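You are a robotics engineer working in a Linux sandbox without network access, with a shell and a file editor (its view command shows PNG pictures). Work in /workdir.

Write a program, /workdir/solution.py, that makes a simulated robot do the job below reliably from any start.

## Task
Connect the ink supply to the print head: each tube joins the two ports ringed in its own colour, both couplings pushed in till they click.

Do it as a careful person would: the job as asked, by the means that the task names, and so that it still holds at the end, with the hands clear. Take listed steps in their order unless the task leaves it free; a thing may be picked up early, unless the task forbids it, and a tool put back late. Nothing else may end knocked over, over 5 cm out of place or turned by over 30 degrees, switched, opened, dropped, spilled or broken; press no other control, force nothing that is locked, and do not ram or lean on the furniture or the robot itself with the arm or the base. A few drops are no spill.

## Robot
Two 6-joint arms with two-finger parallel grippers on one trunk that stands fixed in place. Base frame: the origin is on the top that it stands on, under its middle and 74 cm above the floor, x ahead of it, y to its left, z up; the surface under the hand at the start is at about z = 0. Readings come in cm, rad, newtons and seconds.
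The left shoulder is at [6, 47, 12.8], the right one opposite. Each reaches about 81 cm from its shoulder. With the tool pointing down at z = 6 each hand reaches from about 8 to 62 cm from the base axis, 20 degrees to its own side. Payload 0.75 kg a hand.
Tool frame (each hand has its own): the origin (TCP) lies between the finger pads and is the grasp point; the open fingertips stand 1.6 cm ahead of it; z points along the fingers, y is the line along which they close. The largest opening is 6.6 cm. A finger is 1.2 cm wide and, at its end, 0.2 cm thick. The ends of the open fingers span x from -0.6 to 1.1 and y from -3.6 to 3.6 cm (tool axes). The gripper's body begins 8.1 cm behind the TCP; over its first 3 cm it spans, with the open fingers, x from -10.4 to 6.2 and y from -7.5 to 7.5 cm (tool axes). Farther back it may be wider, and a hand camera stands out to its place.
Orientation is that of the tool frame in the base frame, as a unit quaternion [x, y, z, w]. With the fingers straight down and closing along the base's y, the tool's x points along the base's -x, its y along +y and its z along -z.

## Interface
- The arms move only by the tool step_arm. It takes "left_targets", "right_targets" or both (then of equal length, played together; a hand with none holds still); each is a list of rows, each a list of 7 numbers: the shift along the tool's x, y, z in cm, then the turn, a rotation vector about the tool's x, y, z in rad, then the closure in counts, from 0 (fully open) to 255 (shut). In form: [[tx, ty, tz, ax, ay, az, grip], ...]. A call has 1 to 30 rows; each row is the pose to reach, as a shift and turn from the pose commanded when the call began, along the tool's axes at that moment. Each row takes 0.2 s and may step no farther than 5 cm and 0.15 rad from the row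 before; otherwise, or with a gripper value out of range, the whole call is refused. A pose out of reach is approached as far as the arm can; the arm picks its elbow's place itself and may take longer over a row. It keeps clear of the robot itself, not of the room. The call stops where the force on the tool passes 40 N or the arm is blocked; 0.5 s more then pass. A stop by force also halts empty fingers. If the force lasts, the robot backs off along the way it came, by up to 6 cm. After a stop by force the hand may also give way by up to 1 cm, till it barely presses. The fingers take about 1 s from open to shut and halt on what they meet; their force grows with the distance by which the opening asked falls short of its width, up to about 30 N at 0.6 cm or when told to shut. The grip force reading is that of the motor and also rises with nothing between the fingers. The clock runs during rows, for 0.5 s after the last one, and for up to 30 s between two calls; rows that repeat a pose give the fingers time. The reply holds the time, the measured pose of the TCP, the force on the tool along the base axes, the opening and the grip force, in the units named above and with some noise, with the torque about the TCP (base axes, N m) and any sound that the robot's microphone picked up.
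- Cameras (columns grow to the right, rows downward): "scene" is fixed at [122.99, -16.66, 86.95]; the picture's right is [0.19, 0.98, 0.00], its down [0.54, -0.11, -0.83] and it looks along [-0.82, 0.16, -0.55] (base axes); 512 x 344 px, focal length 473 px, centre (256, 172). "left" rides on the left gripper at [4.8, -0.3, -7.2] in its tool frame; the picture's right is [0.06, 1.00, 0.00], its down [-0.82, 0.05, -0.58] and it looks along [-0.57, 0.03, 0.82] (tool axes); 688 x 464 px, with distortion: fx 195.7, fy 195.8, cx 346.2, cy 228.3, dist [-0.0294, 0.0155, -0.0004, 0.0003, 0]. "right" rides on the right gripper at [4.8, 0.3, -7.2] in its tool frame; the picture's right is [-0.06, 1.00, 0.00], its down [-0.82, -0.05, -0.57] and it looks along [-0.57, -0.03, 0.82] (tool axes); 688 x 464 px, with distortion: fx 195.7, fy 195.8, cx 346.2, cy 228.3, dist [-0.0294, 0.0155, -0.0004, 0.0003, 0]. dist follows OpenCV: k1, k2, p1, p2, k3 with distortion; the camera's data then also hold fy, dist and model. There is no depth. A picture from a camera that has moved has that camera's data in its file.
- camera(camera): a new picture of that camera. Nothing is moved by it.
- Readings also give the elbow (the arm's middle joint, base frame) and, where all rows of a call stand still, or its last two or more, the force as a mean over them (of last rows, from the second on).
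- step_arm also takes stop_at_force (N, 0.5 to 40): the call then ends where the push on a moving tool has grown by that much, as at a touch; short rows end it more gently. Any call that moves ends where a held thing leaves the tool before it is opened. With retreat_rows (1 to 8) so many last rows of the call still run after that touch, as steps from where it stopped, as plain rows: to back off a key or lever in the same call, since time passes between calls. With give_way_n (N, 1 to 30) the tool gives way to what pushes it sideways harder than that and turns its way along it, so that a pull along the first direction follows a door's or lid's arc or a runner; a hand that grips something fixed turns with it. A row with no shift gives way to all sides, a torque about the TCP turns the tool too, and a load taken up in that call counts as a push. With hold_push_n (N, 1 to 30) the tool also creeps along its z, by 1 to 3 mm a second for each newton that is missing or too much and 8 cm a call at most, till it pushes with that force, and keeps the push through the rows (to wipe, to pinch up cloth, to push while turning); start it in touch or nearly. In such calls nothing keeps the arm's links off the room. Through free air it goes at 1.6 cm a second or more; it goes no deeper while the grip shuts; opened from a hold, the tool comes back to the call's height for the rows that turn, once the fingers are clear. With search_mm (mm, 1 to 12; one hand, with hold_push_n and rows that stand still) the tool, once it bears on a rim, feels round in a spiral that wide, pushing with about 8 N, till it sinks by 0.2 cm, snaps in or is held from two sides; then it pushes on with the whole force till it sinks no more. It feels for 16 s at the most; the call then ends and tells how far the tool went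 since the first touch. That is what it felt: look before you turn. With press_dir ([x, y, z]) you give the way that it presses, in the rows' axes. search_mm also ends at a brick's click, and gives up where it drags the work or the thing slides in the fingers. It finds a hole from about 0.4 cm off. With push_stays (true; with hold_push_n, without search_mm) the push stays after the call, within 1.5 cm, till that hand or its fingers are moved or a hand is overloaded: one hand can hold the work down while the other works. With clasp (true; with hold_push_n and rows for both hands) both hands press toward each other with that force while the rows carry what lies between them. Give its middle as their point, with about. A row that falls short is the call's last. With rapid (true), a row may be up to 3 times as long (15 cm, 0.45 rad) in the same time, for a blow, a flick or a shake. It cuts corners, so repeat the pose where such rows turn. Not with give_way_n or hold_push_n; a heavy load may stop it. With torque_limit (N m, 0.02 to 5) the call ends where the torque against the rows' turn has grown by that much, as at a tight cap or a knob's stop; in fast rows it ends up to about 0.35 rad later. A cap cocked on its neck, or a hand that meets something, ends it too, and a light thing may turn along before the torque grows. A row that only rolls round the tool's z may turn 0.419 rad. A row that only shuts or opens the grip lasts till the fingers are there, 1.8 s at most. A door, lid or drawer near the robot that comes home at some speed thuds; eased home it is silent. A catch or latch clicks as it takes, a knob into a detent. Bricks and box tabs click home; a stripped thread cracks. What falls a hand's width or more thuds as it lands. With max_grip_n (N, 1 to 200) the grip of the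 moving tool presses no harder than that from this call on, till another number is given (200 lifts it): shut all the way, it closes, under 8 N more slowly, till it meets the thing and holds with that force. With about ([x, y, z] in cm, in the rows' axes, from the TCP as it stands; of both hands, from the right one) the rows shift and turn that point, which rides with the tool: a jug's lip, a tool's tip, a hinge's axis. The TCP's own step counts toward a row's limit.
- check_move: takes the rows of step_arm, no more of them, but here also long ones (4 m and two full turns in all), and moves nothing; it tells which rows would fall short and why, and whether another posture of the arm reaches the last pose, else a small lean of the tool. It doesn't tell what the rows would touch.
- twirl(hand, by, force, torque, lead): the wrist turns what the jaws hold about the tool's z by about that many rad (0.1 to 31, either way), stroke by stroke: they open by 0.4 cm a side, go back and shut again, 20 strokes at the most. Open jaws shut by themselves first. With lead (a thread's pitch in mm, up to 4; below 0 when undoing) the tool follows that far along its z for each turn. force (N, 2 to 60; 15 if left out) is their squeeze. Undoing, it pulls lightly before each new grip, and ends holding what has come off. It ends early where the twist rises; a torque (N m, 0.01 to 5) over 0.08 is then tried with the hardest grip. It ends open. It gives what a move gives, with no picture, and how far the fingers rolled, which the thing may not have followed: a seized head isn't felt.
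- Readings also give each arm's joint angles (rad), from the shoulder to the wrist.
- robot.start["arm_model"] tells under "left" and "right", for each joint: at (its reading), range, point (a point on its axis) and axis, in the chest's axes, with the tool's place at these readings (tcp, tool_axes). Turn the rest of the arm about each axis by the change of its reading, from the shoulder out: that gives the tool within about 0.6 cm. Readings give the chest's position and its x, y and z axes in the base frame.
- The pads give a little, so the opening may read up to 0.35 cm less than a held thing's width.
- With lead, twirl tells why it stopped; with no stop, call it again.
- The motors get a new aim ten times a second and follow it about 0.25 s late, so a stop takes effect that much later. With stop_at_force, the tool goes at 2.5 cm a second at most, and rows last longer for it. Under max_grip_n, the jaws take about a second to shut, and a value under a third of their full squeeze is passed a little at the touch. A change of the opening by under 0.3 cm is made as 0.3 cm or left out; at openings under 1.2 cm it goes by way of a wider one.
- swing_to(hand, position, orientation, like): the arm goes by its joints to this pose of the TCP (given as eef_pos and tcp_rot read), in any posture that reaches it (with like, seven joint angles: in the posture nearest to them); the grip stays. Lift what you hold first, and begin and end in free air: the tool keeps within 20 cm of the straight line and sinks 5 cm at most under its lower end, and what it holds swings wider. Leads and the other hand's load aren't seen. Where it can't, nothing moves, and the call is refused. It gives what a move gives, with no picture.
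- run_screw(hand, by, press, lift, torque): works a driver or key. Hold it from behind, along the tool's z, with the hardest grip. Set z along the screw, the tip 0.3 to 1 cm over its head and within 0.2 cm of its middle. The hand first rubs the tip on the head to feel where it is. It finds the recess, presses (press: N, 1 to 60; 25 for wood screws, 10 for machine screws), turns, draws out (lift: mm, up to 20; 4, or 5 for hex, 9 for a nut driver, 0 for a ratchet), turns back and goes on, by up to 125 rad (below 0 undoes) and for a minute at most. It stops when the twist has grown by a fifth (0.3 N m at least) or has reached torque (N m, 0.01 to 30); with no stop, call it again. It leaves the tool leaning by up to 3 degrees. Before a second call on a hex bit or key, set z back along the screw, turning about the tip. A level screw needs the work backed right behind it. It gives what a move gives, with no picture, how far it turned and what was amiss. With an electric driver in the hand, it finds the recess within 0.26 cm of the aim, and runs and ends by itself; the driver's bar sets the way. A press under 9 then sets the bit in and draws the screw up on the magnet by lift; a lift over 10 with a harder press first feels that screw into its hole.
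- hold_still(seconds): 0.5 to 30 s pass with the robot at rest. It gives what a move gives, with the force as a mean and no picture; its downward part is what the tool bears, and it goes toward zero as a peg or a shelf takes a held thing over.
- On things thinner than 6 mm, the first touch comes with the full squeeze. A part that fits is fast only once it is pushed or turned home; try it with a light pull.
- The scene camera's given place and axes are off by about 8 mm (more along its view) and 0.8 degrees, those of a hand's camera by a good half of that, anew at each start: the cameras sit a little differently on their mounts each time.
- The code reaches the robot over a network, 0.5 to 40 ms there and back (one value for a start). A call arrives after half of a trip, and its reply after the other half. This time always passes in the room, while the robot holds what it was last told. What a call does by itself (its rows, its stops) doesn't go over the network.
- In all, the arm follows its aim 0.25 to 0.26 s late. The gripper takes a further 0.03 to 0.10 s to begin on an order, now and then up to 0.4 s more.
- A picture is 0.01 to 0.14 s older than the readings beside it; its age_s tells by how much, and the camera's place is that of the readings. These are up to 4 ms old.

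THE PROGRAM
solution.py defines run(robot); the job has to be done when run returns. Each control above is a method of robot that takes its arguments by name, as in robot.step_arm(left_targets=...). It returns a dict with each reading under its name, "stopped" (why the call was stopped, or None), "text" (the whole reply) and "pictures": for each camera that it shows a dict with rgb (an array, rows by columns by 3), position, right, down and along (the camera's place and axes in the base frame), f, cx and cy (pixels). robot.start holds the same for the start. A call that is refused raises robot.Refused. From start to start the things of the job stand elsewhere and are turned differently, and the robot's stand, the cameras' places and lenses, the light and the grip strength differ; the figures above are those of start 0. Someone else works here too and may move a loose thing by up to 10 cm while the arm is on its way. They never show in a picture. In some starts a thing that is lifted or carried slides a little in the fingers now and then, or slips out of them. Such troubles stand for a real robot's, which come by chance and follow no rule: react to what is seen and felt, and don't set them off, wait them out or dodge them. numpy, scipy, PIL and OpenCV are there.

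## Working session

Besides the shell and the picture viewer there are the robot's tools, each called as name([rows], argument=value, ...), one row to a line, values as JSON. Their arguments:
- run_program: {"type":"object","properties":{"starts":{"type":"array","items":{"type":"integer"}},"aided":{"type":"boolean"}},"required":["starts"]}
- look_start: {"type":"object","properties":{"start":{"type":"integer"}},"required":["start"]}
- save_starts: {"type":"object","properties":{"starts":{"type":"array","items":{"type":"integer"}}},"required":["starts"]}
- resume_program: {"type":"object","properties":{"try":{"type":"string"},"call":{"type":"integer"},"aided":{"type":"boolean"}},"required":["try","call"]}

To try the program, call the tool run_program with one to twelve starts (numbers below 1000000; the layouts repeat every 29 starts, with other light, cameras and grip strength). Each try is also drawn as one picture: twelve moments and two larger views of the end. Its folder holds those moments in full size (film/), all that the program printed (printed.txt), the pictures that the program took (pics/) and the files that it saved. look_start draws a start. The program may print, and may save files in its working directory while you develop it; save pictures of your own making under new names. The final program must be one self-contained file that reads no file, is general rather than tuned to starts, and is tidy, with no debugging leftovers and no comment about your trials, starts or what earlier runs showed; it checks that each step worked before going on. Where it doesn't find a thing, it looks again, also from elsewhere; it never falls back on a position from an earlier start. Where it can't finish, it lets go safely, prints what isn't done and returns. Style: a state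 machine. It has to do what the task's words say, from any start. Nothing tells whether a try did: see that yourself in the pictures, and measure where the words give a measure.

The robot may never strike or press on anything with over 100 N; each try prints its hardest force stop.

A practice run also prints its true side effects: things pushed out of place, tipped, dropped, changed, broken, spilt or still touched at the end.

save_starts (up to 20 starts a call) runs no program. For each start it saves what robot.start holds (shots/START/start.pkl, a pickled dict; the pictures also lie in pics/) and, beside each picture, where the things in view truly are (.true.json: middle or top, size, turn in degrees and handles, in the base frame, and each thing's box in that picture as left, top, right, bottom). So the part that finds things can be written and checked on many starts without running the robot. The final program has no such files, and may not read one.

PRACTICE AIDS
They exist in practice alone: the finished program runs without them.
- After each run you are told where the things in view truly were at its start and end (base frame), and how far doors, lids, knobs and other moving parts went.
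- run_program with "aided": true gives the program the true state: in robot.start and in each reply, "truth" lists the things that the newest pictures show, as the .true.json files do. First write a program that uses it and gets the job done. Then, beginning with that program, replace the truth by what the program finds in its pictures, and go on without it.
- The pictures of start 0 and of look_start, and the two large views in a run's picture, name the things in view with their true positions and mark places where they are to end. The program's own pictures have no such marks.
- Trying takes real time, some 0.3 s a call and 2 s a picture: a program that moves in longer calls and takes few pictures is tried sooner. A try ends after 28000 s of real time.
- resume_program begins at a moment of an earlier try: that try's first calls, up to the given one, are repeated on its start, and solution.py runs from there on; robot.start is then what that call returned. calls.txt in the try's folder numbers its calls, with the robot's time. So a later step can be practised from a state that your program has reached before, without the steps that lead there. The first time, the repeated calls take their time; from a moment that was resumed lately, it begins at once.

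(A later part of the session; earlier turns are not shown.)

run_program(starts=[7000,7001,7002,7003,7004,7005,7006,7007,7008,7009,7010,7011])

```text
start 7000: the program ran to its end; ended at 641 s after 493 calls; force stops 0; side effects: none; picture: runs/034_start7000/film.png
truly, at the start (base frame, cm): yellow ink tube middle [42.1, -1.0, 0.3]; yellow coupling middle [42.2, -27.2, 0.7], turned -180.0 degrees; yellow coupling middle [42.2, 25.3, 0.7], turned 0.0 degrees; black ink tube middle [38.0, -2.1, 0.3]; black coupling middle [37.9, -28.4, 0.7], turned 180.0 degrees; black coupling middle [38.3, 24.2, 0.7], turned -1.0 degrees; green ink tube middle [35.8, 10.9, 0.3]; green coupling middle [34.8, -15.3, 0.7], turned 178.0 degrees; green coupling middle [36.7, 37.2, 0.7], turned 179.0 degrees; pink ink tube middle [30.8, 4.7, 0.3]; pink coupling middle [30.6, -21.6, 0.7], turned 0.0 degrees; pink coupling middle [30.8, 30.9, 0.7], turned 180.0 degrees; white ink tube middle [21.2, 10.8, 0.3]; white coupling middle [22.5, -15.4, 0.7], turned -164.0 degrees; white coupling middle [19.9, 37.1, 0.7], turned 2.0 degrees; blue ink tube middle [25.4, -1.7, 0.3]
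truly, at the end (base frame, cm): yellow ink tube middle [26.5, 5.1, 2.9]; yellow coupling middle [17.2, -14.3, 4.0], turned 92.0 degrees; yellow coupling middle [17.2, 24.5, 4.0], turned 84.0 degrees; black ink tube middle [27.1, -9.3, 2.5]; black coupling middle [17.2, -27.8, 4.0], turned -106.0 degrees; black coupling middle [17.2, 9.3, 4.0], turned 90.0 degrees; green ink tube middle [29.6, 7.3, 1.7]; green coupling middle [17.2, -5.3, 4.0], turned 93.0 degrees; green coupling middle [17.2, 20.7, 4.0], turned 88.0 degrees; pink ink tube middle [29.7, -6.2, 1.6]; pink coupling middle [17.2, -18.8, 4.0], turned -103.0 degrees; pink coupling middle [17.2, 5.5, 4.0], turned 89.0 degrees; white ink tube middle [29.8, 1.0, 1.6]; white coupling middle [17.2, -9.8, 4.0], turned 90.0 degrees; white coupling middle [17.2, 13.1, 4.0], turned 92.0 degrees; blue ink tube middle [25.4, -3.3, 1.7]

start 7001: the program ran to its end; ended at 698 s after 540 calls; force stops 0; side effects: none; picture: runs/034_start7001/film.png
truly, at the start (base frame, cm): yellow ink tube middle [41.7, 7.9, 0.3]; yellow coupling middle [42.8, -18.4, 0.7], turned -177.0 degrees; yellow coupling middle [40.6, 34.2, 0.7], turned 2.0 degrees; black ink tube middle [41.0, -2.4, 0.3]; black coupling middle [42.5, -28.6, 0.7], turned -177.0 degrees; black coupling middle [39.7, 23.8, 0.7], turned -174.0 degrees; green ink tube middle [24.5, 10.5, 0.3]; green coupling middle [18.6, -15.0, 0.8], turned -9.0 degrees; green coupling middle [27.9, 36.5, 0.7], turned 172.0 degrees; pink ink tube middle [34.9, -6.1, 0.3]; pink coupling middle [37.0, -32.3, 0.7], turned 5.0 degrees; pink coupling middle [32.7, 20.1, 0.7], turned -175.0 degrees; white ink tube middle [19.8, 4.7, 0.3]; white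 coupling middle [17.2, -20.9, 0.7], turned 157.0 degrees; white coupling middle [18.2, 30.9, 0.7], turned 5.0 degrees; blue ink tube middle [23.6, -6.3, 0.4]
truly, at the end (base frame, cm): yellow ink tube middle [26.6, 5.1, 2.9]; yellow coupling middle [17.2, -14.3, 4.0], turned 87.0 degrees; yellow coupling middle [17.2, 24.5, 4.0], turned 87.0 degrees; black ink tube middle [27.2, -9.3, 2.5]; black coupling middle [17.2, -27.7, 4.0], turned 115.0 degrees; black coupling middle [17.2, 9.3, 4.0], turned 96.0 degrees; green ink tube middle [27.2, 5.8, 1.6]; green coupling middle [17.2, -5.3, 4.0], turned 90.0 degrees; green coupling middle [17.2, 20.7, 4.0], turned 88.0 degrees; pink ink tube middle [29.2, -4.3, 1.7]; pink coupling middle [17.2, -18.8, 4.0], turned 91.0 degrees; pink coupling middle [17.2, 5.5, 4.0], turned -85.0 degrees; white ink tube middle [29.8, 0.8, 1.8]; white coupling middle [17.2, -9.8, 4.0], turned -91.0 degrees; white coupling middle [17.2, 13.1, 4.0], turned -90.0 degrees; blue ink tube middle [25.8, -3.0, 1.7]

start 7002: the program ran to its end; ended at 825 s after 633 calls; force stops 0; side effects: none; picture: runs/034_start7002/film.png
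truly, at the start (base frame, cm): yellow ink tube middle [42.3, 4.5, 0.3]; yellow coupling middle [41.1, -21.7, 0.7], turned 177.0 degrees; yellow coupling middle [43.6, 30.8, 0.7], turned -3.0 degrees; black ink tube middle [36.5, -8.3, 0.3]; black coupling middle [35.2, -34.5, 0.7], turned 177.0 degrees; black coupling middle [37.8, 18.0, 0.7], turned -3.0 degrees; green ink tube middle [32.6, 8.3, 0.3]; green coupling middle [33.5, -17.9, 0.7], turned -178.0 degrees; green coupling middle [31.7, 34.6, 0.7], turned -177.0 degrees; pink ink tube middle [20.6, 8.6, 0.3]; pink coupling middle [19.2, -17.7, 0.7], turned -3.0 degrees; pink coupling middle [22.0, 34.8, 0.7], turned 177.0 degrees; white ink tube middle [25.3, -1.1, 0.4]; white coupling middle [20.1, -26.8, 0.7], turned -11.0 degrees; white coupling middle [31.0, 24.4, 0.7], turned 169.0 degrees; blue ink tube middle [27.2, 2.4, 0.3]
truly, at the end (base frame, cm): yellow ink tube middle [26.6, 5.0, 2.8]; yellow coupling middle [17.2, -14.3, 4.0], turned 89.0 degrees; yellow coupling middle [17.2, 24.5, 4.0], turned 89.0 degrees; black ink tube middle [27.2, -9.1, 2.5]; black coupling middle [17.2, -27.7, 4.0], turned 92.0 degrees; black coupling middle [17.2, 9.3, 4.0], turned 79.0 degrees; green ink tube middle [29.5, 7.4, 1.7]; green coupling middle [17.2, -5.3, 4.0], turned 98.0 degrees; green coupling middle [17.2, 20.7, 4.0], turned 89.0 degrees; pink ink tube middle [29.3, -5.5, 1.6]; pink coupling middle [17.2, -18.8, 4.0], turned 90.0 degrees; pink coupling middle [17.2, 5.5, 4.0], turned 89.0 degrees; white ink tube middle [28.0, -1.0, 1.5]; white coupling middle [17.2, -9.8, 4.0], turned -92.0 degrees; white coupling middle [17.2, 13.1, 4.0], turned 98.0 degrees; blue ink tube middle [26.0,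 -3.3, 2.7]

start 7003: the program ran to its end; ended at 636 s after 491 calls; force stops 0; side effects: none; picture: runs/034_start7003/film.png
truly, at the start (base frame, cm): yellow ink tube middle [40.9, 3.4, 0.3]; yellow coupling middle [42.9, -22.8, 0.7], turned -175.0 degrees; yellow coupling middle [38.6, 29.6, 0.7], turned 9.0 degrees; black ink tube middle [37.0, -4.6, 0.3]; black coupling middle [36.0, -30.9, 0.7], turned 177.0 degrees; black coupling middle [35.3, 21.5, 0.7], turned 12.0 degrees; green ink tube middle [32.7, 13.3, 0.3]; green coupling middle [32.8, -12.8, 0.7], turned 175.0 degrees; green coupling middle [29.9, 39.4, 0.7], turned 7.0 degrees; pink ink tube middle [30.3, -4.6, 0.3]; pink coupling middle [30.2, -30.9, 0.7], turned 0.0 degrees; pink coupling middle [30.4, 21.6, 0.7], turned 180.0 degrees; white ink tube middle [20.0, 9.1, 0.3]; white coupling middle [20.7, -17.2, 0.7], turned -165.0 degrees; white coupling middle [19.2, 35.4, 0.7], turned 1.0 degrees; blue ink tube middle [27.2, 2.3, 0.3]
truly, at the end (base frame, cm): yellow ink tube middle [26.7, 4.9, 2.8]; yellow coupling middle [17.2, -14.2, 4.0], turned 48.0 degrees; yellow coupling middle [17.3, 24.5, 3.9], turned 79.0 degrees; black ink tube middle [27.2, -9.1, 2.6]; black coupling middle [17.2, -27.7, 4.0], turned 84.0 degrees; black coupling middle [17.2, 9.3, 4.0], turned 87.0 degrees; green ink tube middle [29.6, 7.4, 1.7]; green coupling middle [17.2, -5.3, 4.0], turned 90.0 degrees; green coupling middle [17.3, 20.7, 3.9], turned 81.0 degrees; pink ink tube middle [29.7, -6.4, 1.7]; pink coupling middle [17.2, -18.8, 4.0], turned 89.0 degrees; pink coupling middle [17.2, 5.5, 4.0], turned 87.0 degrees; white ink tube middle [29.8, 1.2, 1.6]; white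 coupling middle [17.2, -9.8, 4.0], turned 91.0 degrees; white coupling middle [17.2, 13.1, 4.0], turned 88.0 degrees; blue ink tube middle [25.4, -3.3, 1.7]

start 7004: the program ran to its end; ended at 734 s after 573 calls; force stops 0; side effects: none; picture: runs/034_start7004/film.png
truly, at the start (base frame, cm): yellow ink tube middle [42.3, 12.7, 0.3]; yellow coupling middle [43.7, -13.6, 0.7], turned -177.0 degrees; yellow coupling middle [41.0, 38.9, 0.7], turned 3.0 degrees; black ink tube middle [38.8, 0.3, 0.3]; black coupling middle [38.4, -26.0, 0.7], turned 179.0 degrees; black coupling middle [39.3, 26.5, 0.7], turned -1.0 degrees; green ink tube middle [34.1, 5.1, 0.3]; green coupling middle [34.6, -21.2, 0.7], turned -179.0 degrees; green coupling middle [33.7, 31.3, 0.7], turned -178.0 degrees; pink ink tube middle [22.1, 3.6, 0.5]; pink coupling middle [16.9, -21.9, 0.7], turned 177.0 degrees; pink coupling middle [24.7, 29.0, 0.7], turned 14.0 degrees; white ink tube middle [21.8, 10.4, 0.4]; white coupling middle [24.7, -15.6, 0.7], turned 180.0 degrees; white coupling middle [21.6, 36.1, 0.7], turned -15.0 degrees; blue ink tube middle [21.6, -2.8, 0.3]
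truly, at the end (base frame, cm): yellow ink tube middle [26.3, 4.2, 3.1]; yellow coupling middle [17.2, -14.3, 4.0], turned 86.0 degrees; yellow coupling middle [17.2, 24.5, 4.0], turned 90.0 degrees; black ink tube middle [26.2, -8.0, 3.0]; black coupling middle [17.2, -27.7, 4.0], turned 83.0 degrees; black coupling middle [17.2, 9.3, 4.0], turned -81.0 degrees; green ink tube middle [29.6, 7.6, 1.9]; green coupling middle [17.2, -5.3, 4.0], turned -92.0 degrees; green coupling middle [17.2, 20.7, 4.0], turned -89.0 degrees; pink ink tube middle [29.7, -6.5, 1.8]; pink coupling middle [17.2, -18.8, 4.0], turned -89.0 degrees; pink coupling middle [17.2, 5.5, 4.0], turned -89.0 degrees; white ink tube middle [29.9, 1.5, 1.8]; white coupling middle [17.3, -9.8, 4.0], turned 93.0 degrees; white coupling middle [17.2, 13.1, 4.0], turned 15.0 degrees; blue ink tube middle [25.4, -3.3, 1.7]

start 7005: the program ran to its end; ended at 844 s after 640 calls; force stops 0; side effects: none; picture: runs/034_start7005/film.png
truly, at the start (base frame, cm): yellow ink tube middle [40.3, 8.0, 0.3]; yellow coupling middle [43.1, -18.1, 0.7], turned -174.0 degrees; yellow coupling middle [37.7, 34.2, 0.7], turned 6.0 degrees; black ink tube middle [37.1, -9.1, 0.3]; black coupling middle [36.4, -35.3, 0.7], turned 178.0 degrees; black coupling middle [38.0, 17.2, 0.7], turned -2.0 degrees; green ink tube middle [33.7, 3.9, 0.3]; green coupling middle [35.7, -22.3, 0.7], turned -21.0 degrees; green coupling middle [31.7, 30.1, 0.7], turned -175.0 degrees; pink ink tube middle [23.5, -12.2, 0.3]; pink coupling middle [24.5, -38.5, 0.7], turned 2.0 degrees; pink coupling middle [22.3, 14.0, 0.7], turned -177.0 degrees; white ink tube middle [27.2, 16.5, 0.3]; white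 coupling middle [26.6, -9.7, 0.7], turned -38.0 degrees; white coupling middle [27.8, 42.8, 0.7], turned -2.0 degrees; blue ink tube middle [23.5, 10.2, 0.3]
truly, at the end (base frame, cm): yellow ink tube middle [26.7, 5.4, 2.8]; yellow coupling middle [17.2, -14.2, 4.0], turned 87.0 degrees; yellow coupling middle [17.2, 24.5, 4.0], turned 25.0 degrees; black ink tube middle [27.2, -9.6, 2.4]; black coupling middle [17.2, -27.8, 3.9], turned 108.0 degrees; black coupling middle [17.2, 9.3, 4.0], turned 90.0 degrees; green ink tube middle [28.3, 5.5, 2.2]; green coupling middle [17.2, -5.3, 4.0], turned 90.0 degrees; green coupling middle [17.2, 20.7, 4.0], turned -79.0 degrees; pink ink tube middle [29.4, -5.8, 1.5]; pink coupling middle [17.2, -18.8, 4.0], turned 91.0 degrees; pink coupling middle [17.2, 5.5, 4.0], turned -80.0 degrees; white ink tube middle [29.9, 1.6, 1.8]; white coupling middle [17.2, -9.8, 4.0], turned 97.0 degrees; white coupling middle [17.2, 13.1, 4.0], turned 89.0 degrees; blue ink tube middle [25.8, -3.2, 2.3]

start 7006: the program crashed; ended at 6 s after 5 calls; force stops 0; side effects: none; picture: runs/034_start7006/film.png
truly, at the start (base frame, cm): yellow ink tube middle [40.9, 4.4, 0.3]; yellow coupling middle [43.7, -21.8, 0.7], turned -174.0 degrees; yellow coupling middle [38.1, 30.5, 0.7], turned 6.0 degrees; black ink tube middle [36.0, -5.4, 0.3]; black coupling middle [34.8, -31.7, 0.7], turned 176.0 degrees; black coupling middle [37.3, 20.8, 0.7], turned -3.0 degrees; green ink tube middle [34.4, 2.1, 0.3]; green coupling middle [34.1, -24.2, 0.7], turned 178.0 degrees; green coupling middle [34.7, 28.4, 0.7], turned 0.0 degrees; pink ink tube middle [23.4, -9.4, 0.3]; pink coupling middle [24.5,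 -35.7, 0.7], turned 0.0 degrees; pink coupling middle [22.4, 16.9, 0.7], turned -178.0 degrees; white ink tube middle [18.1, 8.9, 0.3]; white coupling middle [20.4, -17.3, 0.7], turned -162.0 degrees; white coupling middle [15.7, 35.0, 0.7], turned 5.0 degrees; blue ink tube middle [26.6, 0.6, 0.4]
truly, at the end (base frame, cm): yellow ink tube middle [40.9, 4.4, 0.3]; yellow coupling middle [43.7, -21.8, 0.7], turned -174.0 degrees; yellow coupling middle [38.1, 30.5, 0.7], turned 6.0 degrees; black ink tube middle [36.0, -5.4, 0.3]; black coupling middle [37.3, 20.8, 0.7], turned -3.0 degrees; green ink tube middle [34.4, 2.1, 0.3]; green coupling middle [34.1, -24.2, 0.7], turned 178.0 degrees; green coupling middle [34.7, 28.4, 0.7], turned 0.0 degrees; pink ink tube middle [23.4, -9.4, 0.3]; pink coupling middle [24.5, -35.7, 0.7], turned 0.0 degrees; pink coupling middle [22.4, 16.9, 0.7], turned -178.0 degrees; white ink tube middle [18.1, 8.9, 0.3]; white coupling middle [20.4, -17.3, 0.7], turned -162.0 degrees; white coupling middle [15.7, 35.0, 0.7], turned 5.0 degrees; blue ink tube middle [26.6, 0.6, 0.4]; blue coupling middle [39.3, -20.3, 0.7], turned -137.0 degrees
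Traceback (most recent call last):
  File "solution.py", line 1706, in run
    Job(robot).run()
    ~~~~~~~~~~~~~~^^
  File "solution.py", line 978, in run
    state = state()
  File "solution.py", line 1376, in calibrate
    if eye.note(views[-1], 1.0):
       ~~~~~~~~^^^^^^^^^^^^^^^^
  File "solution.py", line 562, in note
    sighting = sight_row(view, self.row, doubt)
  File "solution.py", line 515, in sight_row
    for colour, pixel, _, _ in coloured_discs(view):
                               ~~~~~~~~~~~~~~^^^^^^
  File "solution.py", line 426, in coloured_discs
    if abs(cv2.contourArea(contour) / (np.pi * sizes[0] * sizes[1] / 4) - 1) > 0.08:
           ~~~~~~~~~~~~~~~~~~~~~~~~~^~~~~~~~~~~~~~~~~~~~~~~~~~~~~~~~~~~
ZeroDivisionError: float division by zero

start 7007: the program ran to its end; ended at 685 s after 522 calls; force stops 0; side effects: none; picture: runs/034_start7007/film.png
truly, at the start (base frame, cm): yellow ink tube middle [40.6, 12.8, 0.3]; yellow coupling middle [41.6, -13.5, 0.7], turned -178.0 degrees; yellow coupling middle [39.6, 39.0, 0.7], turned 2.0 degrees; black ink tube middle [37.0, 0.2, 0.3]; black coupling middle [35.4, -26.0, 0.7], turned 177.0 degrees; black coupling middle [38.7, 26.4, 0.7], turned -4.0 degrees; green ink tube middle [35.2, 17.2, 0.3]; green coupling middle [34.0, -9.0, 0.7], turned 178.0 degrees; green coupling middle [36.4, 43.5, 0.7], turned 178.0 degrees; pink ink tube middle [21.7, -6.0, 0.3]; pink coupling middle [24.5, -32.2, 0.7], turned 6.0 degrees; pink coupling middle [18.8, 20.1, 0.7], turned -174.0 degrees; white ink tube middle [30.1, 7.4, 0.3]; white coupling middle [29.9, -18.8, 0.7], turned -167.0 degrees; white coupling middle [30.3, 33.7, 0.7], turned -1.0 degrees; blue ink tube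 middle [25.5, 12.4, 0.3]
truly, at the end (base frame, cm): yellow ink tube middle [26.6, 10.0, 2.9]; yellow coupling middle [17.3, -9.2, 4.1], turned -73.0 degrees; yellow coupling middle [17.2, 29.5, 4.0], turned 90.0 degrees; black ink tube middle [27.2, -4.1, 2.5]; black coupling middle [17.2, -22.7, 4.0], turned 91.0 degrees; black coupling middle [17.2, 14.3, 4.0], turned -84.0 degrees; green ink tube middle [29.6, 12.4, 1.8]; green coupling middle [17.2, -0.3, 4.0], turned -93.0 degrees; green coupling middle [17.2, 25.7, 4.0], turned 89.0 degrees; pink ink tube middle [29.7, -1.4, 1.6]; pink coupling middle [17.2, -13.8, 4.0], turned 104.0 degrees; pink coupling middle [17.2, 10.5, 4.0], turned -87.0 degrees; white ink tube middle [29.9, 7.0, 1.7]; white coupling middle [17.2, -4.8, 4.0], turned -112.0 degrees; white coupling middle [17.2, 18.1, 4.0], turned 89.0 degrees; blue ink tube middle [25.4, 1.8, 1.7]

start 7008: the program ran to its end; ended at 694 s after 535 calls; force stops 0; side effects: none; picture: runs/034_start7008/film.png
truly, at the start (base frame, cm): yellow ink tube middle [41.7, 2.2, 0.3]; yellow coupling middle [41.6, -24.1, 0.7], turned 180.0 degrees; yellow coupling middle [42.0, 28.5, 0.7], turned -1.0 degrees; black ink tube middle [37.4, 0.8, 0.3]; black coupling middle [38.1, -25.5, 0.7], turned -178.0 degrees; black coupling middle [36.8, 27.1, 0.7], turned 1.0 degrees; green ink tube middle [34.3, 9.3, 0.3]; green coupling middle [34.1, -17.0, 0.7], turned 180.0 degrees; green coupling middle [34.4, 35.5, 0.7], turned -180.0 degrees; pink ink tube middle [28.0, -4.8, 0.3]; pink coupling middle [25.0, -30.9, 0.7], turned -7.0 degrees; pink coupling middle [30.9, 21.3, 0.7], turned 174.0 degrees; white ink tube middle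 [19.6, 11.6, 0.3]; white coupling middle [19.4, -14.7, 0.7], turned -167.0 degrees; white coupling middle [19.7, 37.9, 0.7], turned -1.0 degrees; blue ink tube middle [25.3, 8.7, 0.3]
truly, at the end (base frame, cm): yellow ink tube middle [26.5, 10.0, 2.9]; yellow coupling middle [17.2, -9.3, 4.0], turned 90.0 degrees; yellow coupling middle [17.2, 29.5, 4.0], turned 98.0 degrees; black ink tube middle [27.1, -4.1, 2.5]; black coupling middle [17.2, -22.8, 4.0], turned 91.0 degrees; black coupling middle [17.2, 14.3, 4.0], turned -88.0 degrees; green ink tube middle [29.6, 12.3, 1.8]; green coupling middle [17.2, -0.3, 4.0], turned 98.0 degrees; green coupling middle [17.2, 25.7, 4.0], turned 89.0 degrees; pink ink tube middle [29.6, -1.6, 1.6]; pink coupling middle [17.2, -13.8, 4.0], turned 91.0 degrees; pink coupling middle [17.2, 10.5, 4.0], turned 72.0 degrees; white ink tube middle [29.8, 6.3, 1.6]; white coupling middle [17.2, -4.8, 4.0], turned 92.0 degrees; white coupling middle [17.2, 18.1, 4.0], turned -89.0 degrees; blue ink tube middle [25.4, 1.7, 1.7]

start 7009: the program ran to its end; ended at 773 s after 574 calls; force stops 0; side effects: none; picture: runs/034_start7009/film.png
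truly, at the start (base frame, cm): yellow ink tube middle [42.6, 1.5, 0.3]; yellow coupling middle [42.7, -24.8, 0.7], turned -180.0 degrees; yellow coupling middle [42.5, 27.8, 0.7], turned 0.0 degrees; black ink tube middle [38.6, -8.7, 0.3]; black coupling middle [37.9, -34.9, 0.7], turned 179.0 degrees; black coupling middle [39.4, 17.6, 0.7], turned -2.0 degrees; green ink tube middle [26.8, 7.8, 0.4]; green coupling middle [17.6, -16.8, 0.7], turned 160.0 degrees; green coupling middle [37.8, 31.4, 0.7], turned 131.0 degrees; pink ink tube middle [30.7, -9.4, 0.3]; pink coupling middle [28.3, -35.4, 0.7], turned -4.0 degrees; pink coupling middle [37.4, 15.7, 0.7], turned 153.0 degrees; white ink tube middle [30.4, 13.3, 0.3]; white coupling middle [27.1, -12.8, 0.7], turned 175.0 degrees; white coupling middle [33.7, 39.3, 0.7], turned -8.0 degrees; blue ink tube middle [21.0, -5.3, 0.4]
truly, at the end (base frame, cm): yellow ink tube middle [26.6, 5.1, 2.8]; yellow coupling middle [17.2, -14.3, 4.0], turned 81.0 degrees; yellow coupling middle [17.2, 24.5, 4.0], turned 100.0 degrees; black ink tube middle [27.2, -9.3, 2.5]; black coupling middle [17.2, -27.7, 4.0], turned 68.0 degrees; black coupling middle [17.2, 9.3, 4.0], turned 96.0 degrees; green ink tube middle [27.5, 4.2, 1.8]; green coupling middle [17.2, -5.3, 4.0], turned -90.0 degrees; green coupling middle [17.2, 20.7, 4.0], turned -90.0 degrees; pink ink tube middle [29.7, -6.3, 1.7]; pink coupling middle [17.2, -18.8, 4.0], turned 96.0 degrees; pink coupling middle [17.2, 5.5, 4.0], turned 91.0 degrees; white ink tube middle [29.9, 1.4, 1.6]; white coupling middle [17.2, -9.8, 4.0], turned -92.0 degrees; white coupling middle [17.2, 13.1, 4.0], turned -89.0 degrees; blue ink tube middle [25.4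, -2.6, 1.7]

start 7010: the program ran to its end; ended at 744 s after 579 calls; force stops 0; side effects: none; picture: runs/034_start7010/film.png
truly, at the start (base frame, cm): yellow ink tube middle [44.3, 0.0, 0.3]; yellow coupling middle [44.2, -26.3, 0.7], turned 180.0 degrees; yellow coupling middle [44.5, 26.2, 0.7], turned 0.0 degrees; black ink tube middle [39.9, -4.4, 0.3]; black coupling middle [40.4, -30.7, 0.7], turned -179.0 degrees; black coupling middle [39.4, 21.9, 0.7], turned 1.0 degrees; green ink tube middle [30.0, 10.1, 0.5]; green coupling middle [34.9, -15.7, 0.7], turned -177.0 degrees; green coupling middle [24.5, 35.7, 0.7], turned 10.0 degrees; pink ink tube middle [29.5, -10.7, 0.3]; pink coupling middle [29.4, -37.0, 0.7], turned -1.0 degrees; pink coupling middle [30.4, 15.5, 0.7], turned 178.0 degrees; white ink tube middle [35.6, 10.3, 0.3]; white coupling middle [28.8, -14.8, 1.2], turned -148.0 degrees; white coupling middle [39.0, 36.3, 0.7], turned -8.0 degrees; blue ink tube middle [25.0, -4.0, 0.3]
truly, at the end (base frame, cm): yellow ink tube middle [26.6, 5.0, 2.9]; yellow coupling middle [17.2, -14.3, 4.0], turned 94.0 degrees; yellow coupling middle [17.2, 24.5, 4.0], turned 91.0 degrees; black ink tube middle [27.2, -9.1, 2.5]; black coupling middle [17.2, -27.8, 4.0], turned 91.0 degrees; black coupling middle [17.2, 9.3, 4.0], turned 97.0 degrees; green ink tube middle [28.9, 6.3, 1.7]; green coupling middle [17.2, -5.3, 4.0], turned 90.0 degrees; green coupling middle [17.2, 20.7, 4.0], turned 91.0 degrees; pink ink tube middle [29.5, -5.0, 1.7]; pink coupling middle [17.2, -18.8, 4.0], turned 93.0 degrees; pink coupling middle [17.2, 5.5, 4.0], turned -78.0 degrees; white ink tube middle [29.2, 0.5,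 2.0]; white coupling middle [17.2, -9.8, 4.0], turned -91.0 degrees; white coupling middle [17.2, 13.1, 4.0], turned -90.0 degrees; blue ink tube middle [25.5, -3.2, 1.7]

start 7011: the program ran to its end; ended at 632 s after 487 calls; force stops 0; side effects: none; picture: runs/034_start7011/film.png
truly, at the start (base frame, cm): yellow ink tube middle [44.0, -1.0, 0.3]; yellow coupling middle [43.8, -27.3, 0.7], turned 180.0 degrees; yellow coupling middle [44.4, 25.3, 0.7], turned -1.0 degrees; black ink tube middle [40.1, -2.5, 0.4]; black coupling middle [37.4, -27.8, 0.7], turned 157.0 degrees; black coupling middle [35.3, 22.9, 0.7], turned 16.0 degrees; green ink tube middle [34.9, 4.8, 0.3]; green coupling middle [37.7, -19.5, 0.7], turned 33.0 degrees; green coupling middle [39.3, 30.1, 0.7], turned 0.0 degrees; pink ink tube middle [30.7, -2.0, 0.3]; pink coupling middle [33.2, -28.1, 0.7], turned 7.0 degrees; pink coupling middle [29.7, 24.2, 0.7], turned -177.0 degrees; white ink tube middle [20.5, 8.0, 0.3]; white coupling middle [23.6, -17.8, 0.7], turned 112.0 degrees; white coupling middle [20.3, 34.3, 0.7], turned 1.0 degrees; blue ink tube middle [22.3, -6.6, 0.3]
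truly, at the end (base frame, cm): yellow ink tube middle [26.5, 5.0, 2.8]; yellow coupling middle [17.2, -14.3, 4.0], turned 16.0 degrees; yellow coupling middle [17.2, 24.5, 4.0], turned 91.0 degrees; black ink tube middle [27.3, -9.4, 2.4]; black coupling middle [17.2, -27.8, 4.0], turned 92.0 degrees; black coupling middle [17.2, 9.3, 4.1], turned 91.0 degrees; green ink tube middle [29.6, 7.9, 1.8]; green coupling middle [17.2, -5.3, 4.0], turned 94.0 degrees; green coupling middle [17.2, 20.7, 4.0], turned -78.0 degrees; pink ink tube middle [29.7, -6.4, 1.7]; pink coupling middle [17.2, -18.8, 4.0], turned 98.0 degrees; pink coupling middle [17.2, 5.5, 4.0], turned -54.0 degrees; white ink tube middle [29.8, 1.2, 1.6]; white coupling middle [17.2, -9.8, 4.0], turned 92.0 degrees; white coupling middle [17.2, 13.1, 4.0], turned 86.0 degrees; blue ink tube middle [25.4, -3.3, 1.7]
```

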